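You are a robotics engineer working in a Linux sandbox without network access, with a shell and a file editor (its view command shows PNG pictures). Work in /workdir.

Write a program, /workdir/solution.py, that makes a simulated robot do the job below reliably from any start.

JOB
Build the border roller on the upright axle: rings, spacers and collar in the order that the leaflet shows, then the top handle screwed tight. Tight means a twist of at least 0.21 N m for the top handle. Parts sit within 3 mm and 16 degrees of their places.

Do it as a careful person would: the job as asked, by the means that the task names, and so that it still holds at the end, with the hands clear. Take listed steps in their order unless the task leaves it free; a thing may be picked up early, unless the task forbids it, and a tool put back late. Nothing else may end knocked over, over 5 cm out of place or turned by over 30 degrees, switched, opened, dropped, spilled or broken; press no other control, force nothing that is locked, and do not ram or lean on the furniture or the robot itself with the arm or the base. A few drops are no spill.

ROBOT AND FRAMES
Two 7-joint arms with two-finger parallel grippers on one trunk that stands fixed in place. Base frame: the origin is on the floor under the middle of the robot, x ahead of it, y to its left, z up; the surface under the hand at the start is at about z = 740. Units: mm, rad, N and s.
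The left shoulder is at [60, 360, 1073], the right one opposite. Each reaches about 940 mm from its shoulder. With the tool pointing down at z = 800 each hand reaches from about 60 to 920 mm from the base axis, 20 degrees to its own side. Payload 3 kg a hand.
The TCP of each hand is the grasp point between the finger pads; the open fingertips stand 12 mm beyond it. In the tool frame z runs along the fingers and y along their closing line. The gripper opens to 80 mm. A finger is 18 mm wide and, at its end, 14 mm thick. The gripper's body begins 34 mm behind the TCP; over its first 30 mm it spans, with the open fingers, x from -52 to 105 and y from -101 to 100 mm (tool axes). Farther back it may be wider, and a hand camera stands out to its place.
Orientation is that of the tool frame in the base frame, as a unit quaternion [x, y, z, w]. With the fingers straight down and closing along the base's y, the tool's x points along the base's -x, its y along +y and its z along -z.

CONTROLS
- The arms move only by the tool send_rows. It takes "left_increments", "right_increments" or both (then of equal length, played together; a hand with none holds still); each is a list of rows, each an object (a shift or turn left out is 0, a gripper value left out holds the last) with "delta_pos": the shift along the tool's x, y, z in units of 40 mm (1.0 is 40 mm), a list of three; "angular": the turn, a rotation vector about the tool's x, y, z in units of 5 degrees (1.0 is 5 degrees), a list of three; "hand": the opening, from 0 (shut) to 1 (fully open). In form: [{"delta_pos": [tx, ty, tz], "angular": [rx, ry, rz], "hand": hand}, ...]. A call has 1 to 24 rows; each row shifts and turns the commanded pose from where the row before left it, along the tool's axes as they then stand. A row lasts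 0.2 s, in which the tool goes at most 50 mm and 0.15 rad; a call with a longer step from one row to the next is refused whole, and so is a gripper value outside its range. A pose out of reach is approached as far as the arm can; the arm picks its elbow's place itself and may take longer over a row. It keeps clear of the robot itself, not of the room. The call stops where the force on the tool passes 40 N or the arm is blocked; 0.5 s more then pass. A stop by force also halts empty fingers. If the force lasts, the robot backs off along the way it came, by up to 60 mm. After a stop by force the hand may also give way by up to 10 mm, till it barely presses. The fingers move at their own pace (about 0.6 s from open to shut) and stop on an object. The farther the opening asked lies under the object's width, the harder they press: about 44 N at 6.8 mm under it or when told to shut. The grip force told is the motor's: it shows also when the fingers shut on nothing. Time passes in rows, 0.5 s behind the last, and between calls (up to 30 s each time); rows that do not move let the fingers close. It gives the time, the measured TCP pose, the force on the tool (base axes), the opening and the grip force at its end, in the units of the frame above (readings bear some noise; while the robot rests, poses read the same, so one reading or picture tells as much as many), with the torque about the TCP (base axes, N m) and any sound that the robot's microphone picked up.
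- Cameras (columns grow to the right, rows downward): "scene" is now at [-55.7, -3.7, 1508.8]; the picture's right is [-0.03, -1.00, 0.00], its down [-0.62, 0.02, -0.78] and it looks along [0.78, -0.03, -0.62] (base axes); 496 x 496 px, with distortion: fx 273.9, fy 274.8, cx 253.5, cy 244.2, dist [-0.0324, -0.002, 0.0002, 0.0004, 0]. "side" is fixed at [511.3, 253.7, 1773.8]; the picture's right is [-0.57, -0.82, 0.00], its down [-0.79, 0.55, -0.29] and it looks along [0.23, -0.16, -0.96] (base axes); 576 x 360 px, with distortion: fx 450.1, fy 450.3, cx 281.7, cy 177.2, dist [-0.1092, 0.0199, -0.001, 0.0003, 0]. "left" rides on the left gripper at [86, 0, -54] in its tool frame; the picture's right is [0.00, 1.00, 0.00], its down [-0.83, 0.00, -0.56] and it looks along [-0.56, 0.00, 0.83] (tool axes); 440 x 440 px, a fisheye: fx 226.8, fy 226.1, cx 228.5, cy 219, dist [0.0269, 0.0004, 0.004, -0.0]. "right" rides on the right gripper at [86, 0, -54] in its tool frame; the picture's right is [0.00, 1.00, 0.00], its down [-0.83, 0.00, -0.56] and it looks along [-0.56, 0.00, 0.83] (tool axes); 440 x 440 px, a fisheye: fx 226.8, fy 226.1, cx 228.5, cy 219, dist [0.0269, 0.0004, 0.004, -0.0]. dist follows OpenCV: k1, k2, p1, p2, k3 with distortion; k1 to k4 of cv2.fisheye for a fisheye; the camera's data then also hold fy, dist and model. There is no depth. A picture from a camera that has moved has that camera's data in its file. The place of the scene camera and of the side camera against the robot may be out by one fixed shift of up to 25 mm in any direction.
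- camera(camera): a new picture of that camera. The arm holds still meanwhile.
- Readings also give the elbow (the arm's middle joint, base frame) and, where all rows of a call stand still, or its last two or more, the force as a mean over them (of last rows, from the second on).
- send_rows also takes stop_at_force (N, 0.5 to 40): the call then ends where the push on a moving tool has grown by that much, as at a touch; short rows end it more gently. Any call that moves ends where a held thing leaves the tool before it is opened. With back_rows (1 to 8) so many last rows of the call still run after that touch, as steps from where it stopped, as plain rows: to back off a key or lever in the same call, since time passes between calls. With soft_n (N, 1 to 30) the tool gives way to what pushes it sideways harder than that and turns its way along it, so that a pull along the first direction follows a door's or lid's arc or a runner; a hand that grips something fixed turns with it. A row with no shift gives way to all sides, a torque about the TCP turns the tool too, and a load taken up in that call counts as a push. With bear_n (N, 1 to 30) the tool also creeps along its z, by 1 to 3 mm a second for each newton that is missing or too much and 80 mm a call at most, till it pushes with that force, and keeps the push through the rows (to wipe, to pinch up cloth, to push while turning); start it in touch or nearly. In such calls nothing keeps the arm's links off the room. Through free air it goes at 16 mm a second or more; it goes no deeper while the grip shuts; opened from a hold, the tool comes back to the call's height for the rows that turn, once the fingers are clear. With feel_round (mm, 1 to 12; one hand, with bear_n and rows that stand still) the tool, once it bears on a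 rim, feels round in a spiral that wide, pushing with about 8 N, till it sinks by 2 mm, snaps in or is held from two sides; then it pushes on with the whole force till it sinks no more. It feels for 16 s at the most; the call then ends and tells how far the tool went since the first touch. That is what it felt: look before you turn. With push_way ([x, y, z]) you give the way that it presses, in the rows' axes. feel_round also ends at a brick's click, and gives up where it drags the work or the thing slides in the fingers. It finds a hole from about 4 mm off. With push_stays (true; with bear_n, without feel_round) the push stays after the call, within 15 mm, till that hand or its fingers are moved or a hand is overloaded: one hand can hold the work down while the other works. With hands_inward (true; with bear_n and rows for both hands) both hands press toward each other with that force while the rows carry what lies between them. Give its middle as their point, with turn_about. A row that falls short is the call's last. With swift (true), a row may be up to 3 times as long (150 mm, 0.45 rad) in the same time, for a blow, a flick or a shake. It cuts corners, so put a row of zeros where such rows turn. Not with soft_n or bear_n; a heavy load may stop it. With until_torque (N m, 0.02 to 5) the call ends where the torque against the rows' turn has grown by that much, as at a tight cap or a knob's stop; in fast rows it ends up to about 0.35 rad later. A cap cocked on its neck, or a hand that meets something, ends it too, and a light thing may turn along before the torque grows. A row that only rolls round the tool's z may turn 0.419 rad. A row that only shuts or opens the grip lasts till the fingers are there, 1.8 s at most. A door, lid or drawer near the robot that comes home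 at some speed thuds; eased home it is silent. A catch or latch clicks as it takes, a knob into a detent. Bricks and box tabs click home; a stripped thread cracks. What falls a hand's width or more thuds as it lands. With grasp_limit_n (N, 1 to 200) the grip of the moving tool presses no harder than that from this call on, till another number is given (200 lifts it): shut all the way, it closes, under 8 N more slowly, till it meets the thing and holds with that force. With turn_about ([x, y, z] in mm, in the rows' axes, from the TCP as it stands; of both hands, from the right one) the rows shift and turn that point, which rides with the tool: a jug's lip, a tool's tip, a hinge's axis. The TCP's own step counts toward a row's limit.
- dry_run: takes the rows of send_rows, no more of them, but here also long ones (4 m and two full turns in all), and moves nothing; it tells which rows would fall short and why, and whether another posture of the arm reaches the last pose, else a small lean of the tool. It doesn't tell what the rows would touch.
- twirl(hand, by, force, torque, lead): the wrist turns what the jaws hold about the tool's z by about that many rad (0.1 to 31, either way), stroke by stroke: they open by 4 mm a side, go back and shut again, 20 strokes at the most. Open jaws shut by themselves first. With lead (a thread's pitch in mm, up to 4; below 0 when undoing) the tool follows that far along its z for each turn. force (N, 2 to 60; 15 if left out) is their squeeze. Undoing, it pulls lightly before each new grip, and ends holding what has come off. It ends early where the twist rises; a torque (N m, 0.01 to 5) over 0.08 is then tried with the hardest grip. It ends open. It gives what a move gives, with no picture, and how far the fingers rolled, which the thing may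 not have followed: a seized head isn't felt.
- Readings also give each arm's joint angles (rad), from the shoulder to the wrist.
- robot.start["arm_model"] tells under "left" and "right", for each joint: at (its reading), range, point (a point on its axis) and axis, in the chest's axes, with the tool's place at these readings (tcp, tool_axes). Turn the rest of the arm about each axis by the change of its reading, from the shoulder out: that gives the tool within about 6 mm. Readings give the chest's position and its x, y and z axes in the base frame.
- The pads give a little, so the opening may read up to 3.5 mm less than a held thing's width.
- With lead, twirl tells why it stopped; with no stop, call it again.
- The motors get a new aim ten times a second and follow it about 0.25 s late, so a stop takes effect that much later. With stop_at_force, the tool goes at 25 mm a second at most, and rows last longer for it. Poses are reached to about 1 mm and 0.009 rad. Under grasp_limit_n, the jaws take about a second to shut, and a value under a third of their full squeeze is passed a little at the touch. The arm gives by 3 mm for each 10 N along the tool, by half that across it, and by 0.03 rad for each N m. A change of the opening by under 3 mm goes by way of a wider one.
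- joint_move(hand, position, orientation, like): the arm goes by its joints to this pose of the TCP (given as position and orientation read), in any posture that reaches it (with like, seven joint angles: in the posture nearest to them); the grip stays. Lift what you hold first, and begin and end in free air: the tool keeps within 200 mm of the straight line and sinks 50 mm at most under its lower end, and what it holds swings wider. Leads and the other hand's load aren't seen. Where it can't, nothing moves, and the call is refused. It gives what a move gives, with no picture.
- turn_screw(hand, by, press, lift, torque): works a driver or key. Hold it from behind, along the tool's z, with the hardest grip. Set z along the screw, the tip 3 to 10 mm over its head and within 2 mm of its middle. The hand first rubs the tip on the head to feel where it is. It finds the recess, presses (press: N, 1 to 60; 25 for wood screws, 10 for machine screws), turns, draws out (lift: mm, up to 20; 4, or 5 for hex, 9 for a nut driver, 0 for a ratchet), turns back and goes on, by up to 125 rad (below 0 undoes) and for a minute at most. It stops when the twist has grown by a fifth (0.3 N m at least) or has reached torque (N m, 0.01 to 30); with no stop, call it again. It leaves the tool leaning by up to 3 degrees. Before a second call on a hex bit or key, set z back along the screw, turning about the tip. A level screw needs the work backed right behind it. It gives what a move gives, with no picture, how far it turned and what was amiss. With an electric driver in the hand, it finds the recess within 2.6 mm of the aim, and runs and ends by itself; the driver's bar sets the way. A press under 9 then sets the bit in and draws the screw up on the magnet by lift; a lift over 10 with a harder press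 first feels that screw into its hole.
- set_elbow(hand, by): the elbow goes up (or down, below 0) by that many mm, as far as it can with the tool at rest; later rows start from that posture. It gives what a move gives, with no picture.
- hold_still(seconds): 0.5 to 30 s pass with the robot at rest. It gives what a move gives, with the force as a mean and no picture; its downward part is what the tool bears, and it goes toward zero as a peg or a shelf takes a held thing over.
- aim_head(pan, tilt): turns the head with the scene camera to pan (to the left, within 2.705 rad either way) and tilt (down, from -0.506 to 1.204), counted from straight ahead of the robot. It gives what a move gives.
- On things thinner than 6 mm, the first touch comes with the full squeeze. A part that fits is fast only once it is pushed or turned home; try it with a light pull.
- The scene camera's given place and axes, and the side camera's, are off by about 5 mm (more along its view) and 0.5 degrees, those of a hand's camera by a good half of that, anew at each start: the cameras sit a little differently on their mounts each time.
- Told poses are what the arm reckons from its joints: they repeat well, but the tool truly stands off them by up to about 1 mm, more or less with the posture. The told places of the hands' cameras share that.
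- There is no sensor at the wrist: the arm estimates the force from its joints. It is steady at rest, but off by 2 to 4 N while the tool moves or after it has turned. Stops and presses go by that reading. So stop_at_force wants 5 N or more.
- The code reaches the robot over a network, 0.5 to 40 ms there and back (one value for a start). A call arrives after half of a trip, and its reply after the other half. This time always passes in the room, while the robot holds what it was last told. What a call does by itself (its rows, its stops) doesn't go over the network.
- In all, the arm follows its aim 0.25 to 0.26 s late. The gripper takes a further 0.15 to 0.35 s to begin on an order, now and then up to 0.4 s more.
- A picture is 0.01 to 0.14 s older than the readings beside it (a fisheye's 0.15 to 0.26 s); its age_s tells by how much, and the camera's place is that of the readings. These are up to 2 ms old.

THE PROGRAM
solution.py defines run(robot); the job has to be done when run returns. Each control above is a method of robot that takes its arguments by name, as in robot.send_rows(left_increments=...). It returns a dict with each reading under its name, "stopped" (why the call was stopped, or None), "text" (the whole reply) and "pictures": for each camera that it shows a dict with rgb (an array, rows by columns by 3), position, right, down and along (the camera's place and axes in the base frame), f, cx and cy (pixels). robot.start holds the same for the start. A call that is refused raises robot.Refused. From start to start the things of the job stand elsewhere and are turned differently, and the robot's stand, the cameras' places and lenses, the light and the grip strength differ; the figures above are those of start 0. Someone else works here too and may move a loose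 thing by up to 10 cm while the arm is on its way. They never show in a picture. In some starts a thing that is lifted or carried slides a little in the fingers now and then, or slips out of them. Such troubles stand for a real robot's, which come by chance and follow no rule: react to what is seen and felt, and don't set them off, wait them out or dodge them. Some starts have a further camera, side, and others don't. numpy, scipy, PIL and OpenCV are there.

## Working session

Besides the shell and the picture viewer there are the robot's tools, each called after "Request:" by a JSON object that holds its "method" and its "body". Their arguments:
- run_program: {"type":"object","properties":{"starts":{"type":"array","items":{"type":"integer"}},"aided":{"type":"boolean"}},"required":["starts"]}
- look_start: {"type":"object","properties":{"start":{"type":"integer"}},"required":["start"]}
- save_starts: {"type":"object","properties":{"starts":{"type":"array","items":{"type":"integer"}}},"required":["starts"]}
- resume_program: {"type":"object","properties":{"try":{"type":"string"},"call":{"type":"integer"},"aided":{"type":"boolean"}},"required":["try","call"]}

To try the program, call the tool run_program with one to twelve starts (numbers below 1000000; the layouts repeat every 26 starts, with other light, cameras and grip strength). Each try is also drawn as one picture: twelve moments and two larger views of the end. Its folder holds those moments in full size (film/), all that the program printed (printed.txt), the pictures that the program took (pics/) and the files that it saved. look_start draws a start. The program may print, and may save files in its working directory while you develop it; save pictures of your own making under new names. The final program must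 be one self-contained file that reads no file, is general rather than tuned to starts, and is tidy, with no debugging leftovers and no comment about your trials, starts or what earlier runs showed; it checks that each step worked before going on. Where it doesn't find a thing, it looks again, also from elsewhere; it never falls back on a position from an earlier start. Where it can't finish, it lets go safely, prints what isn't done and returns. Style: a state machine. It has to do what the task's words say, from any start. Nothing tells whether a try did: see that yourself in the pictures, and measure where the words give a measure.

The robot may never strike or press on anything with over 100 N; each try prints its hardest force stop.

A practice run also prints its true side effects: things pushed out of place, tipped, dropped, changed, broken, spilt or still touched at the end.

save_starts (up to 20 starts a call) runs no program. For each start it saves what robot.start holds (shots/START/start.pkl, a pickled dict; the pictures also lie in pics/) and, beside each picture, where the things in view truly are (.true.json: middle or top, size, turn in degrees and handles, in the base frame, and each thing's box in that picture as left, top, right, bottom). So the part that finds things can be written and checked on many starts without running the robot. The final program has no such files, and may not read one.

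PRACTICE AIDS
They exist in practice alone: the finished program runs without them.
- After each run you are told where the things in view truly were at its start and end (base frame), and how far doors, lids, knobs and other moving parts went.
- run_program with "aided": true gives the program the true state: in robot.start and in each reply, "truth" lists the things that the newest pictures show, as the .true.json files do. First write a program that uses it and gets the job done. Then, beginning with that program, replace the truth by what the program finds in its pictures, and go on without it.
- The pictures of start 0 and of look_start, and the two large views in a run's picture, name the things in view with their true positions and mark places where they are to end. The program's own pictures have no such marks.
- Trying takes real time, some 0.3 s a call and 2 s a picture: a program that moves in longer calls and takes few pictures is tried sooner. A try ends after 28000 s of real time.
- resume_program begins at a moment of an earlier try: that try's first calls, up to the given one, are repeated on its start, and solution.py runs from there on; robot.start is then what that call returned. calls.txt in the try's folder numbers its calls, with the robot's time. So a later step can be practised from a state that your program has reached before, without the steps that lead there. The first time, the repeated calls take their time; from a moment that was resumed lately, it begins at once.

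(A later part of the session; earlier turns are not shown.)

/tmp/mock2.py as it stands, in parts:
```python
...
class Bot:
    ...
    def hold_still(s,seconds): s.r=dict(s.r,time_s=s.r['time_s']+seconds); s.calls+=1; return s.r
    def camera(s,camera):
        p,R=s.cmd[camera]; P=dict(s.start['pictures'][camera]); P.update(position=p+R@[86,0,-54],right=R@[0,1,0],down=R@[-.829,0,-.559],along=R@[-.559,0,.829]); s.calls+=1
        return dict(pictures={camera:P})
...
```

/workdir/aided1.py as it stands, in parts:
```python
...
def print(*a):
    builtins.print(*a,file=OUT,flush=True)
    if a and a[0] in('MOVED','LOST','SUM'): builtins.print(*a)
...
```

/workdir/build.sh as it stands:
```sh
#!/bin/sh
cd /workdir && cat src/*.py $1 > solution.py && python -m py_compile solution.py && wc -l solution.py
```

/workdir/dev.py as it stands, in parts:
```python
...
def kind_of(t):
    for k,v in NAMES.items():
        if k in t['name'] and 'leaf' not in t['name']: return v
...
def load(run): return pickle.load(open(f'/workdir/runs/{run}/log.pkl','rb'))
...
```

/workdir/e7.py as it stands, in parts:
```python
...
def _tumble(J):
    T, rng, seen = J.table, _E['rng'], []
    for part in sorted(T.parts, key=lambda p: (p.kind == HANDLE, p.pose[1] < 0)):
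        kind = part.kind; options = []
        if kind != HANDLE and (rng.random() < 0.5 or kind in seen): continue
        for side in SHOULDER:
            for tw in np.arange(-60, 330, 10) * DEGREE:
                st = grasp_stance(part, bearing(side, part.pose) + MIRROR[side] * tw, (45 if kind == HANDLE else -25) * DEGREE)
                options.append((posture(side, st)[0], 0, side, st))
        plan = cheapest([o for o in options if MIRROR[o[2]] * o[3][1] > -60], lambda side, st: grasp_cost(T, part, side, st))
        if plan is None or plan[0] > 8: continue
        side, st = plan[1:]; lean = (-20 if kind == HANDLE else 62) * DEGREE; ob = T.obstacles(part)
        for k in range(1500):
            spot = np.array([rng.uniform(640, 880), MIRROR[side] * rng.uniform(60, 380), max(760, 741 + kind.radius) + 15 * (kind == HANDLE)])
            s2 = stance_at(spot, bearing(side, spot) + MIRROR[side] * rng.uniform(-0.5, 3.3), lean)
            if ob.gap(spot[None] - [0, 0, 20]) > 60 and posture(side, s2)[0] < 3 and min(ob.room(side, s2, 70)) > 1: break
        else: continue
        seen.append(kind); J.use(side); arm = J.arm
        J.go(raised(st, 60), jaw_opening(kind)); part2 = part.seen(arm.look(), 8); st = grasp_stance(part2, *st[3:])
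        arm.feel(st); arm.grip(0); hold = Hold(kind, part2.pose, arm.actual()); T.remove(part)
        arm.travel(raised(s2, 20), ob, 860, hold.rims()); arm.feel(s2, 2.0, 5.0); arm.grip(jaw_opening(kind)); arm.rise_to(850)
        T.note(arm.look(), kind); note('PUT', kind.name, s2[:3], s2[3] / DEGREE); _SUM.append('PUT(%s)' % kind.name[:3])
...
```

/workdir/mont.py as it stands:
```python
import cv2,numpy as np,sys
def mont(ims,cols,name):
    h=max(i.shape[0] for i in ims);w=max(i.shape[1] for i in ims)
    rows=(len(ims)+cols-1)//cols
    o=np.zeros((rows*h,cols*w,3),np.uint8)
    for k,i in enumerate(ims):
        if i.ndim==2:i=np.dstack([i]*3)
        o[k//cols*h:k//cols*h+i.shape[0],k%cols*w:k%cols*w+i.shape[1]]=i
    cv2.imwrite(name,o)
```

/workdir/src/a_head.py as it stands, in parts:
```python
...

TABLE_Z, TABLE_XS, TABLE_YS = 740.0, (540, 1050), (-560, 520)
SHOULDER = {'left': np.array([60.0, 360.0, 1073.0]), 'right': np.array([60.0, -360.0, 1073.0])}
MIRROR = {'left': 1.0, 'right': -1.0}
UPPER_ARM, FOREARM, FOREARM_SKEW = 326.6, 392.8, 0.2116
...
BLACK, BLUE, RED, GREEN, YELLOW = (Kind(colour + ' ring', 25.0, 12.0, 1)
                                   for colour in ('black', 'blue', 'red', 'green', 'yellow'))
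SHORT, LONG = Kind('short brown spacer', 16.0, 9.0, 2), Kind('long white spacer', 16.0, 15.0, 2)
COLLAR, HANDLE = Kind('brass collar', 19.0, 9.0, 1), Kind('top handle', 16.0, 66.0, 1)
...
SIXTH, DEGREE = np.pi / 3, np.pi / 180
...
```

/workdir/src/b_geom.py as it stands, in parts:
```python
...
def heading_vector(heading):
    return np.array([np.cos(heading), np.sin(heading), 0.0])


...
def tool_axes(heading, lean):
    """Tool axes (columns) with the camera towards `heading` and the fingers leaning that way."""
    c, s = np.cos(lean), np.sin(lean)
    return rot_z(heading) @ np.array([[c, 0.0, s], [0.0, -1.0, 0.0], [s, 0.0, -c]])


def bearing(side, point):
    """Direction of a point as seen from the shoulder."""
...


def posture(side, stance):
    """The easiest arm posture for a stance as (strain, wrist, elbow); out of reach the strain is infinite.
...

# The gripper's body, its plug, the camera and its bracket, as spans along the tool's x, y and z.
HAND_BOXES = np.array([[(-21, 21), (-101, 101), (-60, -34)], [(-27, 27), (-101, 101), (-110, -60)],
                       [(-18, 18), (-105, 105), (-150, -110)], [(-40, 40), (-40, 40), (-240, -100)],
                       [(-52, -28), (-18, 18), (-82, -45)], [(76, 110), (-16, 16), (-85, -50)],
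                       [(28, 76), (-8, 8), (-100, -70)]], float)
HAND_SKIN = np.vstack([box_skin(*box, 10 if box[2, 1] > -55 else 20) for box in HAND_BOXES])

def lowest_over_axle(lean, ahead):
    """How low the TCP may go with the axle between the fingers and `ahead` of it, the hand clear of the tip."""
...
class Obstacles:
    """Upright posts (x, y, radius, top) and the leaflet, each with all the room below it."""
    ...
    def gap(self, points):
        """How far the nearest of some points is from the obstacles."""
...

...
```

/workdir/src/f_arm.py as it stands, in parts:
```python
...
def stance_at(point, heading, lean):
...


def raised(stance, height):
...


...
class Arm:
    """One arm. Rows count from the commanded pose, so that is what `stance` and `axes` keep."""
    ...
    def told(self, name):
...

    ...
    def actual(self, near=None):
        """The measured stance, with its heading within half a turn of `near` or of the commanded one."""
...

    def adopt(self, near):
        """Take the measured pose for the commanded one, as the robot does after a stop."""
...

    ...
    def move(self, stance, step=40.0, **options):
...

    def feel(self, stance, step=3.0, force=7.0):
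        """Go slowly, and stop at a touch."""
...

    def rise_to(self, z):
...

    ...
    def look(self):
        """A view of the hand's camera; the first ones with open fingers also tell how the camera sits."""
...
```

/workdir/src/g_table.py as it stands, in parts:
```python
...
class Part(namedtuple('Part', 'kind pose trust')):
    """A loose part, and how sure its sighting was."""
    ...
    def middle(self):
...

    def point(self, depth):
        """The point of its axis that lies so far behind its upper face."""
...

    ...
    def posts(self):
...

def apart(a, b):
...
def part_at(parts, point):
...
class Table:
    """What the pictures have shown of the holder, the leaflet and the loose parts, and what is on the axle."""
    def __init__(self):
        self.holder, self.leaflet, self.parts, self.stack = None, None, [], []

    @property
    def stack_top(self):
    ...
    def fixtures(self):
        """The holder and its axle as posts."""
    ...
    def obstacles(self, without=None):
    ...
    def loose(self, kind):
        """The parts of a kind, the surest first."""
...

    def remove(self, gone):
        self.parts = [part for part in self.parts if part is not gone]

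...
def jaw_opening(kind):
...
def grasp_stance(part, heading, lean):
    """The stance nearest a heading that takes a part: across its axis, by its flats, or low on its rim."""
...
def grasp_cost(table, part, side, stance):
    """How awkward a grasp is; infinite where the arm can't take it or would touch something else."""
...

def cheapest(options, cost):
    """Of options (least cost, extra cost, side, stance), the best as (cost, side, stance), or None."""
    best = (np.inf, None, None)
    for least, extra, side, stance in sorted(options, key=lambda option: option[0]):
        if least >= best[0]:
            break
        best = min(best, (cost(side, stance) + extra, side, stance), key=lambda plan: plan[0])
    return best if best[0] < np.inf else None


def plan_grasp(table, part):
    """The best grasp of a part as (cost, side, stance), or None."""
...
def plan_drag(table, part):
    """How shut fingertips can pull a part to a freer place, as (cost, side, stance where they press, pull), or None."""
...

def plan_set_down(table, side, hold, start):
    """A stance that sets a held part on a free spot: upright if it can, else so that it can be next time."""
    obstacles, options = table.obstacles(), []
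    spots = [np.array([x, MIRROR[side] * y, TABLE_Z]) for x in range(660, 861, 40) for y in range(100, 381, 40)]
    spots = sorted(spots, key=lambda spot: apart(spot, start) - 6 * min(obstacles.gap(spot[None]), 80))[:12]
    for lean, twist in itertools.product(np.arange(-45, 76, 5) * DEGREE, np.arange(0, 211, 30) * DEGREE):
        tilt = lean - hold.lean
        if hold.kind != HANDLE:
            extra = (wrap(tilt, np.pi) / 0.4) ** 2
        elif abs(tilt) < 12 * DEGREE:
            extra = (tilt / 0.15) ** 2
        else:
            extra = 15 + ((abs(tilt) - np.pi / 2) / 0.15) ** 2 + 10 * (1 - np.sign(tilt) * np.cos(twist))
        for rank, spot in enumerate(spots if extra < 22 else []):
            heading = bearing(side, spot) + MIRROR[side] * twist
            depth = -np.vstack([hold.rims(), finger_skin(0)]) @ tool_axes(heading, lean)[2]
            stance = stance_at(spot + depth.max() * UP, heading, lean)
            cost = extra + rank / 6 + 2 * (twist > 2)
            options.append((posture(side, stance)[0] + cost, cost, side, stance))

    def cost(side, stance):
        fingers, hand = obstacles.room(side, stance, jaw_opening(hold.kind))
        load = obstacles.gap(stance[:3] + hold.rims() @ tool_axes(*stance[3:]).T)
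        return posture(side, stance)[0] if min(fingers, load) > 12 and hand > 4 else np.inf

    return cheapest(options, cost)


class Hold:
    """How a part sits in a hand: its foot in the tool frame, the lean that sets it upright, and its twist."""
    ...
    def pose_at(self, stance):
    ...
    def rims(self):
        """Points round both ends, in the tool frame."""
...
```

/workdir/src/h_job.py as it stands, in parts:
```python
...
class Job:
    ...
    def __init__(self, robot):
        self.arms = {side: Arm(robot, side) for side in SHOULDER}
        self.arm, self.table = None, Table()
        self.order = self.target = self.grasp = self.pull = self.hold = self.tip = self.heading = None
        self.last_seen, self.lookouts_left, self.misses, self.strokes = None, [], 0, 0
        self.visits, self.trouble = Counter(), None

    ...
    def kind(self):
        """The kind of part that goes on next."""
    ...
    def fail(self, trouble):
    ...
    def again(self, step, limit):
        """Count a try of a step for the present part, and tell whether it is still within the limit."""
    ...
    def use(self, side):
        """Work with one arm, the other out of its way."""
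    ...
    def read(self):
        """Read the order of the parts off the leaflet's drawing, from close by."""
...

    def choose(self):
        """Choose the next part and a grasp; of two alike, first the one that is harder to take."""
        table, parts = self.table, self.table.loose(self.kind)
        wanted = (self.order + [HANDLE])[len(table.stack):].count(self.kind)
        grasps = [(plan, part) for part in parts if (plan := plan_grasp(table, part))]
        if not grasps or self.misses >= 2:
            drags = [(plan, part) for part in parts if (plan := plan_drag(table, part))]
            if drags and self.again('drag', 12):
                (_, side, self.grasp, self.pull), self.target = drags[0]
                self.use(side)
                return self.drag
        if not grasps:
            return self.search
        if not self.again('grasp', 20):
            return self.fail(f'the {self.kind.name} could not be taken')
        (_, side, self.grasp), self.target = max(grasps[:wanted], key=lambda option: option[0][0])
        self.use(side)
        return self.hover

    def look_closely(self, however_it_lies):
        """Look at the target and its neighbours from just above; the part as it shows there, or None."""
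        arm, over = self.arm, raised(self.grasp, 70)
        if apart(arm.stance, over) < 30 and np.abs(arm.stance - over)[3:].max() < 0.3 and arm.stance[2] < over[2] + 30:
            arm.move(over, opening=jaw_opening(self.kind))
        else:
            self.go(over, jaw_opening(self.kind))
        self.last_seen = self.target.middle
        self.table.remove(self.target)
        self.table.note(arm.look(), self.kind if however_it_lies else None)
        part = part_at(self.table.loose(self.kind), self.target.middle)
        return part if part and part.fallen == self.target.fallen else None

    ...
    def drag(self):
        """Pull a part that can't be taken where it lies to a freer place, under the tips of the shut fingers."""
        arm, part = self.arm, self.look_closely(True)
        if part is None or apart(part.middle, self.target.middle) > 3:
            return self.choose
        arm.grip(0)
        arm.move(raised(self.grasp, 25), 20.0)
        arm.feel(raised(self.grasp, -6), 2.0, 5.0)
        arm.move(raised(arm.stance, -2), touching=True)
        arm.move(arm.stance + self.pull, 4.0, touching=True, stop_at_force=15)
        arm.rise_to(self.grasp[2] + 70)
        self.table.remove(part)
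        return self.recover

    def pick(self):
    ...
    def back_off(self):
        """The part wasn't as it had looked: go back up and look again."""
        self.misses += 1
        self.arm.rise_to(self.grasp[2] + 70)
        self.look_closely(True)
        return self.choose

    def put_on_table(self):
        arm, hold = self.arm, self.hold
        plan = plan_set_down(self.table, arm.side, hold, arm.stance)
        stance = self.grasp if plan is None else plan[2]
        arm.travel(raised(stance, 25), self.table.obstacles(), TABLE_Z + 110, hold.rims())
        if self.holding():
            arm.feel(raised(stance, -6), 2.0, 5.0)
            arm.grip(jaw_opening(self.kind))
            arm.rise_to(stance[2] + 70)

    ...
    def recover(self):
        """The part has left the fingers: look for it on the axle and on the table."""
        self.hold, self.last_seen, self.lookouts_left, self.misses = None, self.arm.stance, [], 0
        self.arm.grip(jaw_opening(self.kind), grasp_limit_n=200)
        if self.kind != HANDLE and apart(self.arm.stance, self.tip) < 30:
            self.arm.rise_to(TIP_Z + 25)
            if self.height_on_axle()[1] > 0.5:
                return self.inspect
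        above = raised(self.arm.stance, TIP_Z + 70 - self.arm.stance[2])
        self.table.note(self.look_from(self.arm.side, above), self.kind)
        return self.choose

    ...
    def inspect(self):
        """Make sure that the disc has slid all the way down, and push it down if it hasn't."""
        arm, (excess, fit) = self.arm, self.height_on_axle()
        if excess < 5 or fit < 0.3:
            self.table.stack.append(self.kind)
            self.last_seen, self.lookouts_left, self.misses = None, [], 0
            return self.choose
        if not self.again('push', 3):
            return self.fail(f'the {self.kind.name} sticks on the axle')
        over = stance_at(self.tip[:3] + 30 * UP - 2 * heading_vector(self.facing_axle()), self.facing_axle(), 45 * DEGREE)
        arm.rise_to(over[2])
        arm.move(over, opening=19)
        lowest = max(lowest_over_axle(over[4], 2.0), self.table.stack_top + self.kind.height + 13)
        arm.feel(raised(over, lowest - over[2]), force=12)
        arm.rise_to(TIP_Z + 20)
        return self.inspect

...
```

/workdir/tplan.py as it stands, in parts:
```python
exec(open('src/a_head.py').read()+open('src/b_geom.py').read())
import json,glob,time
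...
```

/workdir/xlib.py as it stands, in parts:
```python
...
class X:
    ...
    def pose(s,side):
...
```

View /workdir/runs/022_start128/film.png

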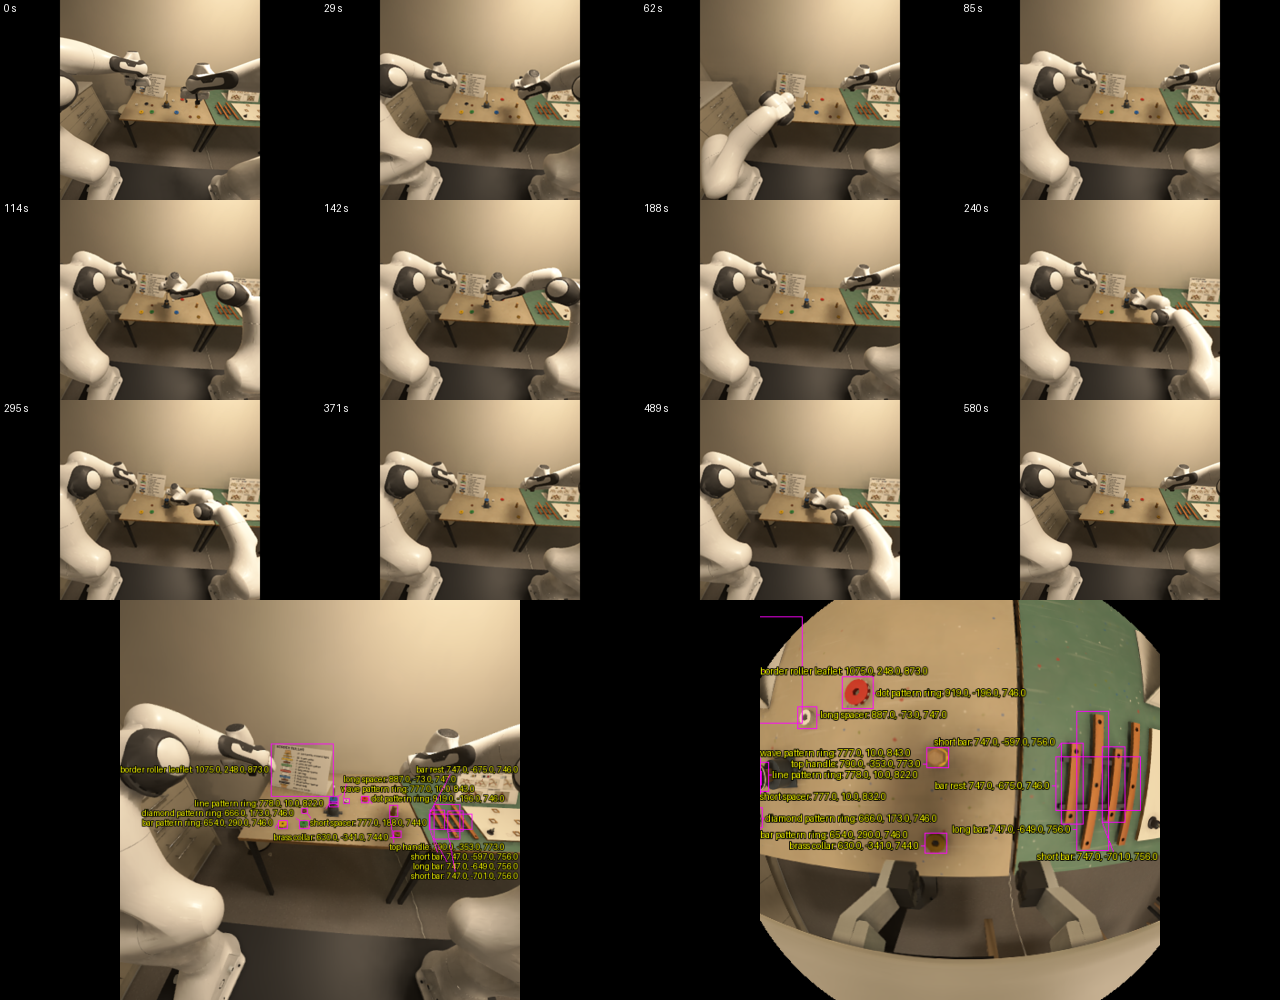

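```bash
cd /workdir && cat > e9.py <<'EOF'


def run(robot):
    np.set_printoptions(precision=2, suppress=True, linewidth=200)
    r, l = Arm(robot, 'right'), Arm(robot, 'left')
    r.adopt(0.0); l.adopt(0.0)
    base = r.stance.copy()
    def show(tag):
        r.reading = robot.hold_still(seconds=0.6)
        print(tag, r.actual()[:3], (r.actual()[3:] / DEGREE).round(), 'F', r.told('force'), 'T', r.told('wrist_torque'))
    show('start')
    for z in (772, 768, 765, 762, 760):
        r.move(stance_at([886, -73, z], *base[3:]), 2.0, touching=True); show(z)
    l.move(stance_at([760, 330, 1000], -70 * DEGREE, 40 * DEGREE))
    l.move(stance_at([800, 200, 900], -85 * DEGREE, 65 * DEGREE), 25.0)
    l.look(); robot.camera(camera='scene')
    l.move(stance_at([760, 330, 1000], -70 * DEGREE, 40 * DEGREE))
    for h, lean in ((-12, 35), (-20, 35), (-5, 30), (5, 35), (-12, 40), (-25, 40)):
        r.move(raised(r.stance, 800 - r.stance[2]), 10.0)
        r.move(stance_at([886, -73, 790], h * DEGREE, lean * DEGREE), 10.0)
        ok = r.feel(stance_at([886, -73, 758], h * DEGREE, lean * DEGREE), 1.5, 6.0)
        print(h, lean, ok, r.actual()[:3], (r.actual()[3:] / DEGREE).round(), str(r.reading['stopped'])[:20])
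    r.rise_to(830)
EOF
./build.sh e9.py; grep -h "" runs/009_start24/out.txt 2>/dev/null | head -0
```

```text
1557 solution.py
```

Request:
{"method": "resume_program", "body": {"try": "022_start128", "call": 98, "aided": true}}

```text
start 128: the program ran to its end; ended at 221 s after 37 calls; force stops 0; side effects: rr axle is still touched; picture: runs/023_start128/film.png
truly, at the start (base frame, mm): line pattern ring middle [797.0, 261.0, 746.0], turned -102.0 degrees; short spacer middle [627.0, -252.0, 744.0], turned -80.0 degrees; wave pattern ring middle [678.0, -107.0, 746.0], turned -19.0 degrees; long spacer middle [775.0, 382.0, 747.0], turned -25.0 degrees; dot pattern ring middle [919.0, -196.0, 746.0], turned -16.0 degrees; long spacer middle [887.0, -73.0, 747.0], turned 20.0 degrees; diamond pattern ring middle [666.0, 173.0, 746.0], turned 22.0 degrees; short spacer middle [777.0, 188.0, 744.0], turned -3.0 degrees; bar pattern ring middle [654.0, 290.0, 746.0], turned 23.0 degrees; brass collar middle [630.0, -341.0, 744.0], turned 54.0 degrees; top handle middle [790.0, -353.0, 773.0], turned 90.0 degrees; roller axle middle [777.0, 10.0, 845.0], turned -90.0 degrees
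truly, at the end (base frame, mm): line pattern ring middle [777.0, 11.0, 822.0], turned -151.0 degrees; short spacer middle [777.0, 11.0, 833.0], turned 30.0 degrees; wave pattern ring middle [778.0, 12.0, 843.0], turned 30.0 degrees; long spacer middle [775.0, 382.0, 747.0], turned -25.0 degrees; dot pattern ring middle [919.0, -196.0, 746.0], turned -16.0 degrees; long spacer middle [887.0, -73.0, 747.0], turned 20.0 degrees; diamond pattern ring middle [666.0, 173.0, 746.0], turned 22.0 degrees; short spacer middle [777.0, 188.0, 744.0], turned -3.0 degrees; bar pattern ring middle [654.0, 290.0, 746.0], turned 23.0 degrees; brass collar middle [630.0, -341.0, 744.0], turned 54.0 degrees; top handle middle [790.0, -353.0, 773.0], turned 90.0 degrees; roller axle middle [778.0, 12.0, 845.0], turned -90.0 degrees; border roller leaflet middle [1075.0, 248.0, 873.0], turned -103.0 degrees
start [885.5 -72.4 779.5] [-5. 35.] F [ 2.4  1.7 -0.8] T [-0.04 -0.06 -0.26]
772 [885.7 -73.1 773.2] [-5. 35.] F [0.3 1.7 1.3] T [ 0.17  0.02 -0.23]
768 [886.  -73.  771.3] [-5. 34.] F [1.7 1.5 4.3] T [ 0.37  0.29 -0.19]
765 [886.5 -72.9 769.8] [-5. 34.] F [2.8 1.  7.5] T [ 0.51  0.53 -0.24]
762 [886.8 -72.8 768.2] [-5. 34.] F [3.  2.2 7.5] T [ 0.52  0.61 -0.26]
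760 [886.3 -72.5 767.5] [-5. 34.] F [2.7 2.1 9.1] T [ 0.71  0.87 -0.26]
-12 35 False [884.3 -72.9 762.4] [-12.  34.] stopped in row 22 (r
-20 35 False [882.  -74.4 773.8] [-20.  35.] None
-5 30 False [884.8 -73.7 768.5] [-5. 30.] None
5 35 False [886.4 -73.  781.5] [ 5. 35.] stopped in row 10 (r
-12 40 False [886.4 -72.8 781.4] [-12.  40.] stopped in row 11 (r
-25 40 False [887.1 -85.1 776.8] [-25.  41.] None
```

```bash
cd /workdir && ls runs/023_start128/pics; python - <<'EOF'
from dev import *
import json,glob
fs=sorted(glob.glob('runs/023_start128/pics/*left.png')); print(fs)
f=fs[-1]; P=json.load(open(f.replace('.png','.json'))); print({k:v for k,v in P.items()})
im=cv2.imread(f); cv2.imwrite('v/a.png',cv2.resize(im,None,fx=2.5,fy=2.5,interpolation=cv2.INTER_CUBIC))
EOF
```

```text
139_left.json
139_left.png
140_scene.json
140_scene.png
['runs/023_start128/pics/139_left.png']
{'position': [774.5, 302.7, 1096.4], 'right': [-0.8669, -0.4984, 0.0052], 'down': [-0.4978, 0.8651, -0.0624], 'along': [0.0266, -0.0566, -0.998], 'f': 226.8, 'cx': 228.5, 'cy': 219.0, 'fy': 226.1, 'dist': [0.0269, 0.0004, 0.004, -0.0], 'model': 'fisheye', 'age_s': 0.182}
```

View /workdir/v/a.png

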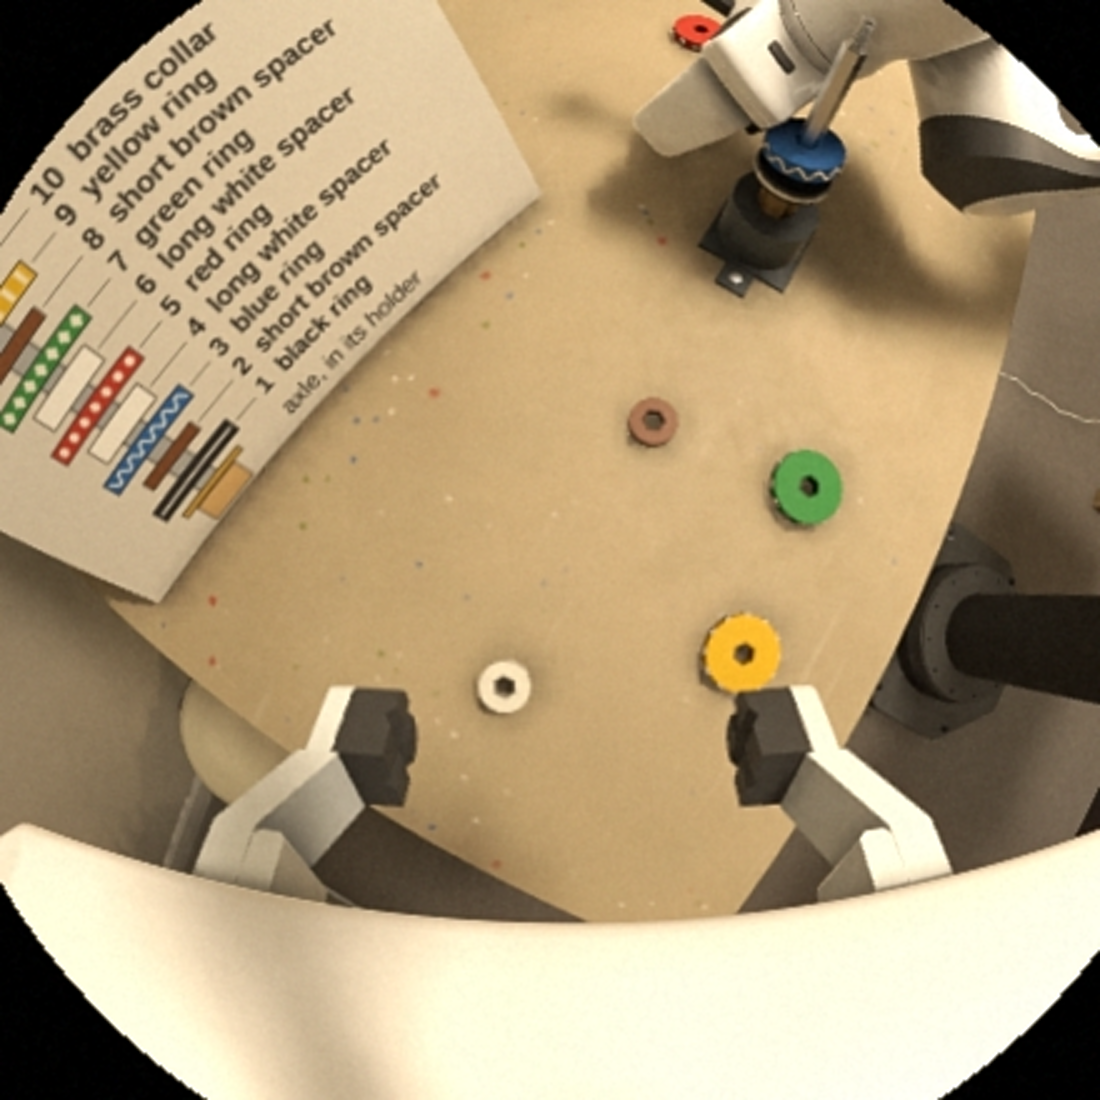

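```bash
cd /workdir && python - <<'EOF'
p='src/b_geom.py'; s=open(p).read()
s=s.replace("""# The gripper's body, its plug, the camera and its bracket, as spans along the tool's x, y and z.
HAND_BOXES = np.array([[(-21, 21), (-101, 101), (-60, -34)], [(-27, 27), (-101, 101), (-110, -60)],
                       [(-18, 18), (-105, 105), (-150, -110)], [(-40, 40), (-40, 40), (-240, -100)],
                       [(-52, -28), (-18, 18), (-82, -45)], [(76, 110), (-16, 16), (-85, -50)],
                       [(28, 76), (-8, 8), (-100, -70)]], float)
""","""# The gripper's body, the wrist, a plug, the camera and its bracket, as spans along the tool's x, y and z.
HAND_BOXES = np.array([[(-21, 21), (-101, 101), (-60, -34)], [(-27, 27), (-101, 101), (-100, -60)],
                       [(-26, 26), (-100, 100), (-155, -100)], [(-35, 35), (-75, 75), (-155, -100)],
                       [(-42, 42), (-42, 42), (-240, -100)], [(-52, -28), (-18, 18), (-82, -45)],
                       [(76, 110), (-16, 16), (-85, -50)], [(28, 76), (-8, 8), (-100, -70)]], float)
""")
s=s.replace("10 if box[2, 1] > -55 else 20","10 if box[2, 1] > -55 else 15")
open(p,'w').write(s)
EOF
cat > t35.py <<'EOF'
from dev import *
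import json
ORDER=[BLACK,SHORT,BLUE,LONG,RED,LONG,GREEN,SHORT,YELLOW,COLLAR,HANDLE]
def layout(n):
    T={}
    for f in glob.glob(f'/workdir/shots/{n}/pics/*.true.json')+glob.glob(f'/workdir/shots/{n+26}/pics/*.true.json'):
        j=json.load(open(f)); j=j if isinstance(j,list) else j.get('things',j)
        for t in j: T[t['name'],tuple(t['centre'])]=t
    tb=Table(); tb.holder=pose_at(777,10,740); tb.leaflet=pose_at(1000,100,740)
    for t in T.values():
        k=kind_of(t)
        if 'leaf' in t['name']: y=np.radians(t['yaw']+90); tb.leaflet=pose_at(*(np.array([*t['centre'][:2],740])-96*heading_vector(y)),y)
        elif k: tb.parts.append(Part(k,pose_at(*t['centre'][:2],740+k.height,np.radians(t['yaw'])),.7))
    return tb
if __name__=='__main__':
  print(len(HAND_SKIN))
  for n in range(26):
    tb=layout(n); out=[]
    for k in ORDER:
        pl=[(plan_grasp(tb,p),p) for p in tb.loose(k)]
        g,p=max(pl,key=lambda o:o[0][0] if o[0] else 99)
        if g is None:
            st=tb.stack; tb.stack=[]; g0=plan_grasp(tb,p); tb.stack=st; d=plan_drag(tb,p)
            out.append(f'{k.name[:5]}{p.pose[:2].round()} NONE early {g0 and round(g0[0],1)} drag {d and round(d[0],1)}')
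        else:
            room=tb.obstacles(p).room(g[1],g[2],jaw_opening(k))
            if g[0]>4 or room[1]<12: out.append(f'{k.name[:5]}{p.pose[:2].round()} c{g[0]:.1f} room {room[0]:.0f},{room[1]:.0f} {g[1][0]} {(g[2][3:]/DEGREE).round()}')
        tb.remove(p); tb.stack.append(k)
    print(n,'; '.join(out))
EOF
python t35.py
```

```text
1606
0 short[849.  66.] c7.2 room 3,10 l [286.  40.]
1 
2 short[862. 122.] c2.6 room 59,9 l [25. 30.]
3 
4 short[887. 101.] c4.6 room 64,11 l [13. 30.]
5 
6 
7 
8 long [882. -90.] c3.9 room 43,5 r [30. 35.]
9 
10 
11 
12 short[858. 133.] c1.7 room 43,10 l [-22.  40.]
13 
14 
15 long [859. -65.] c4.7 room 21,15 r [-292.   40.]
16 
17 
18 
19 
20 
21 
22 
23 
24 long [887. -73.] c7.4 room 41,8 r [-305.   45.]
25 
```

```bash
cd /workdir && python - <<'EOF'
p='src/g_table.py'; s=open(p).read()
def rep(a,b):
    global s
    assert s.count(a)==1,(s.count(a),a); s=s.replace(a,b)
rep('''        self.holder, self.leaflet, self.parts, self.stack = None, None, [], []
''','''        self.holder, self.leaflet, self.parts, self.stack = None, None, [], []
        self.misses = []
''')
rep('''    def remove(self, gone):
''','''    def misses_at(self, part):
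        """The stances that have failed to get a part where it lies now."""
        return [stance for place_then, stance in self.misses if apart(place_then, part.middle) < 15]

    def remove(self, gone):
''')
a=s.index('def cheapest('); b=s.index('def plan_set_down(')
s=s[:a]+'''Plan = namedtuple('Plan', 'cost side stance pull', defaults=[None])


def cheapest(options, cost, missed=()):
    """The best of some plans by their own and a further `cost`, shunning stances like the `missed`; or None.

    The further cost is slow to work out, and never less than the strain of the arm's posture.
    """
    def own_cost(plan):
        return plan.cost + sum(6 * np.exp(-(np.hypot(*(plan.stance - stance)[3:]) / 0.3) ** 2) for stance in missed)

    best = Plan(np.inf, None, None)
    for least, plan in sorted(((own_cost(plan) + posture(plan.side, plan.stance)[0], plan) for plan in options),
                              key=lambda option: option[0]):
        if least >= best.cost:
            break
        best = min(best, plan._replace(cost=own_cost(plan) + cost(plan)), key=lambda plan: plan.cost)
    return best if best.cost < np.inf else None


def plan_grasp(table, part):
    """The best grasp of a part, or None."""
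    def bother(stance):
        """More lean lets a disc down the axle farther; a lying handle needs a lean that can stand it up."""
        lean = stance[4] / DEGREE
        if part.fallen and part.kind == HANDLE:
            upright = Hold(HANDLE, part.pose, stance).lean / DEGREE
            return min(max(-42 - upright, upright - 72, 0) / 3, 8)
        if part.fallen or part.kind == HANDLE:
            return ((lean - 20) / 15) ** 2
        return ((lean - 30) / 15) ** 2 + max(0.0, falls[stance[4]] - 65) / 6

    leans = np.arange(-25 if part.fallen else 10, 51 if part.fallen else 46, 5) * DEGREE
    twists = np.arange(-60, 330, 180 if part.fallen else 60 if part.kind == HANDLE else 6) * DEGREE
    falls, options = {}, []
    for lean in leans:
        stance = grasp_stance(part, 0.0, lean)
        falls[lean] = lowest_over_axle(lean, part.pose[0] - stance[0]) - stance[2] + TABLE_Z - table.stack_top
        for side, twist in itertools.product(SHOULDER, twists):
            stance = grasp_stance(part, bearing(side, part.pose) + MIRROR[side] * twist, lean)
            crossing = max(0.0, -MIRROR[side] * stance[1] - 60) / 40
            options.append(Plan(bother(stance) + 2 * (twist > 2) + crossing, side, stance))
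    return cheapest(options, lambda plan: grasp_cost(table, part, plan.side, plan.stance), table.misses_at(part))


def plan_drag(table, part):
    """Where shut fingertips can press on a part to pull it to a freer place well within the table, or None."""
    obstacles, options = table.obstacles(part), []
    top = np.array([*part.middle[:2], max(post[3] for post in part.posts())])

    def freedom(pull):
        way = np.array([*top[:2], TABLE_Z]) + np.linspace(0.2, 1, 5)[:, None] * pull
        reach = min(apart(way[-1], shoulder) for shoulder in SHOULDER.values())
        astray = max(reach - 810, 0) + max(FREE_XS[0] - way[-1, 0], 0) + max(abs(way[-1, 1]) - FREE_YS[1], 0)
        return sum(min(obstacles.gap(point[None]), 70) for point in way) - 8 * astray

    def cost(plan):
        way = [plan.stance + share * plan.pull for share in (0, 0.5, 1)]
        room = min(*obstacles.room(plan.side, raised(plan.stance, 70), jaw_opening(part.kind)),
                   *(min(obstacles.room(plan.side, stance, 0)) for stance in way))
        return max(posture(plan.side, stance)[0] for stance in way) + 3 * np.exp((4 - room) / 6) if room > 3 else np.inf

    pull = np.append(max((55 * heading_vector(k * np.pi / 12) for k in range(24)), key=freedom), [0, 0])
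    for side, twist, lean, inset in itertools.product(SHOULDER, np.arange(-60, 330, 10) * DEGREE,
                                                      np.arange(15, 61, 5) * DEGREE, range(2 - part.fallen)):
        heading = bearing(side, top) + MIRROR[side] * twist
        press = top - inset * (part.kind.radius - 6) * heading_vector(heading)
        stance = stance_at(press - tool_axes(heading, lean) @ [-9, 0, 12], heading, lean)
        options.append(Plan(20 + 2 * inset + 2 * (twist > 2), side, stance, pull))
    return cheapest(options, cost, table.misses_at(part))


def plan_fetch(table, part):
    """A grasp of a part; a drag where there is none or after every second miss; None once all that has failed."""
    misses = len(table.misses_at(part))
    if misses >= 9:
        return None
    first, second = (plan_drag, plan_grasp) if misses % 3 == 2 else (plan_grasp, plan_drag)
    return first(table, part) or second(table, part)


'''+s[b:]
rep('''    spots = [np.array([x, MIRROR[side] * y, TABLE_Z]) for x in range(660, 861, 40) for y in range(100, 381, 40)]
''','''    spots = [np.array([x, MIRROR[side] * y, TABLE_Z]) for x in np.linspace(*FREE_XS, 6) for y in np.linspace(*FREE_YS, 8)]
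''')
rep('''            cost = extra + rank / 6 + 2 * (twist > 2)
            options.append((posture(side, stance)[0] + cost, cost, side, stance))

    def cost(side, stance):
        fingers, hand = obstacles.room(side, stance, jaw_opening(hold.kind))
        load = obstacles.gap(stance[:3] + hold.rims() @ tool_axes(*stance[3:]).T)
        return posture(side, stance)[0] if min(fingers, load) > 12 and hand > 4 else np.inf
''','''            options.append(Plan(extra + rank / 6 + 2 * (twist > 2), side, stance))

    def cost(plan):
        fingers, hand = obstacles.room(side, plan.stance, jaw_opening(hold.kind))
        load = obstacles.gap(plan.stance[:3] + hold.rims() @ tool_axes(*plan.stance[3:]).T)
        return posture(side, plan.stance)[0] if min(fingers, load) > 12 and hand > 4 else np.inf
''')
open(p,'w').write(s)

p='src/a_head.py'; s=open(p).read()
rep('''(540, 1050), (-560, 520)
''','''(540, 1050), (-560, 520)
FREE_XS, FREE_YS = (660, 860), (100, 370)
''')
open(p,'w').write(s)

p='src/h_job.py'; s=open(p).read()
a=s.index('    def choose(self):'); b=s.index('    def look_closely(')
s=s[:a]+'''    def choose(self):
        """Choose the next part and how to get it; of two alike, first the one that is harder to take."""
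        table = self.table
        wanted = (self.order + [HANDLE])[len(table.stack):].count(self.kind)
        plans = [(plan, part) for part in table.loose(self.kind) if (plan := plan_fetch(table, part))]
        if not plans:
            return self.search
        if not self.again('fetch', 30):
            return self.fail(f'the {self.kind.name} could not be taken')
        (_, side, self.grasp, self.pull), self.target = max(plans[:wanted], key=lambda option: option[0].cost)
        self.use(side)
        return self.hover if self.pull is None else self.drag

'''+s[b:]
rep("self.last_seen, self.lookouts_left, self.misses, self.strokes = None, [], 0, 0","self.last_seen, self.lookouts_left, self.strokes = None, [], 0")
rep('''        self.table.remove(part)
        return self.recover
''','''        self.table.misses.append((part.middle, self.grasp))
        self.table.remove(part)
        return self.recover
''')
rep('''        self.misses += 1
''','''        self.table.misses.append((self.target.middle, self.grasp))
''')
rep("self.hold, self.last_seen, self.lookouts_left, self.misses = None, self.arm.stance, [], 0","self.hold, self.last_seen, self.lookouts_left = None, self.arm.stance, []")
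rep("self.last_seen, self.lookouts_left, self.misses = None, [], 0","self.last_seen, self.lookouts_left, self.table.misses = None, [], []")
rep("stance = self.grasp if plan is None else plan[2]","stance = self.grasp if plan is None else plan.stance")
open(p,'w').write(s)
p='e7.py'; s=open(p).read()
rep("options.append((posture(side, st)[0], 0, side, st))","options.append(Plan(0, side, st))")
rep("plan = cheapest([o for o in options if MIRROR[o[2]] * o[3][1] > -60], lambda side, st: grasp_cost(T, part, side, st))","plan = cheapest([o for o in options if MIRROR[o[1]] * o[2][1] > -60], lambda o: grasp_cost(T, part, o[1], o[2]))")
rep("side, st = plan[1:];","side, st = plan[1:3];")
open(p,'w').write(s)
EOF
cat > t36.py <<'EOF'
from t35 import *
tb=layout(24); tb.stack=[BLACK,SHORT,BLUE]; p=part_at(tb.parts,(887,-73))
for i in range(10):
    t0=time.time(); pl=plan_fetch(tb,p)
    if not pl: print(None); break
    print(round(pl.cost,1),pl.side,pl.stance[:3].round(),(pl.stance[3:]/DEGREE).round(),pl.pull is not None and pl.pull[:2].round(),np.round(tb.obstacles(p).room(pl.side,pl.stance,46)),'%.1fs'%(time.time()-t0)); tb.misses.append((p.middle,pl.stance))
T=Table(); T.holder=pose_at(777,10,740,0); T.stack=[BLACK,SHORT,BLUE,LONG]
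for k in (RED,):
    for x in range(950,690,-20):
        row=''
        for y in range(130,-130,-20):
            p=Part(k,pose_at(x,y,740+k.height),1)
            if Obstacles(T.fixtures(),None).gap(np.array([[x,y,742.]]))<k.radius-14: row+=' #'; continue
            T.parts=[p]; pl=plan_fetch(T,p); row+=' .' if pl is None else ' d' if pl.pull is not None else ' %d'%min(9,pl.cost)
        print(x,row)
EOF
time python t36.py; python mock.py 24 slip move | tail -2
```

```text
7.4 right [886. -75. 757.] [-305.   45.] False [41.  8.] 0.2s
13.4 right [886. -75. 757.] [-305.   45.] False [41.  8.] 0.2s
31.1 right [884. -78. 769.] [-301.   60.] [-48. -27.] [46.  6.] 0.8s
22.1 right [886. -75. 757.] [-305.   45.] False [41.  8.] 0.2s
28.1 right [886. -75. 757.] [-305.   45.] False [41.  8.] 0.2s
40.0 right [881. -88. 769.] [-291.   60.] [-48. -27.] [42.  6.] 0.8s
35.5 right [886. -75. 757.] [-305.   45.] False [41.  8.] 0.2s
41.5 right [886. -75. 757.] [-305.   45.] False [41.  8.] 0.2s
48.8 right [881. -88. 769.] [-291.   60.] [-48. -27.] [42.  6.] 0.8s
None
950  . . . . . . . . . . . . .
930  d d . . . . . . . . . d d
910  2 3 d d . . . . . . d d 3
890  0 3 7 d . . . . . d 9 3 1
870  1 3 4 8 d d . . d d 5 3 1
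850  1 2 3 7 d d . d d d 3 2 1
830  1 2 5 d d . . . d d 5 2 1
810  1 2 5 d # # # # # d 5 2 1
790  1 2 4 # # # # # # # 4 2 0
770  0 1 3 # # # # # # # 3 1 0
750  0 0 2 6 # # # # # 7 2 0 0
730  0 0 0 2 d # # # d 2 0 0 0
710  0 0 0 0 1 2 3 2 1 0 0 0 0
ODD 0:pick>back_off 0:carry>recover 0:choose>search
24 11 parts; time 577 calls 456 worst 14 ('carry', array([886., -75., 775.])) infeasible rows 0 drop 68
real	1m8.895s
user	1m8.621s
sys	0m0.276s
```

```bash
cd /workdir; ./build.sh devtail.py
```

```text
1626 solution.py
```

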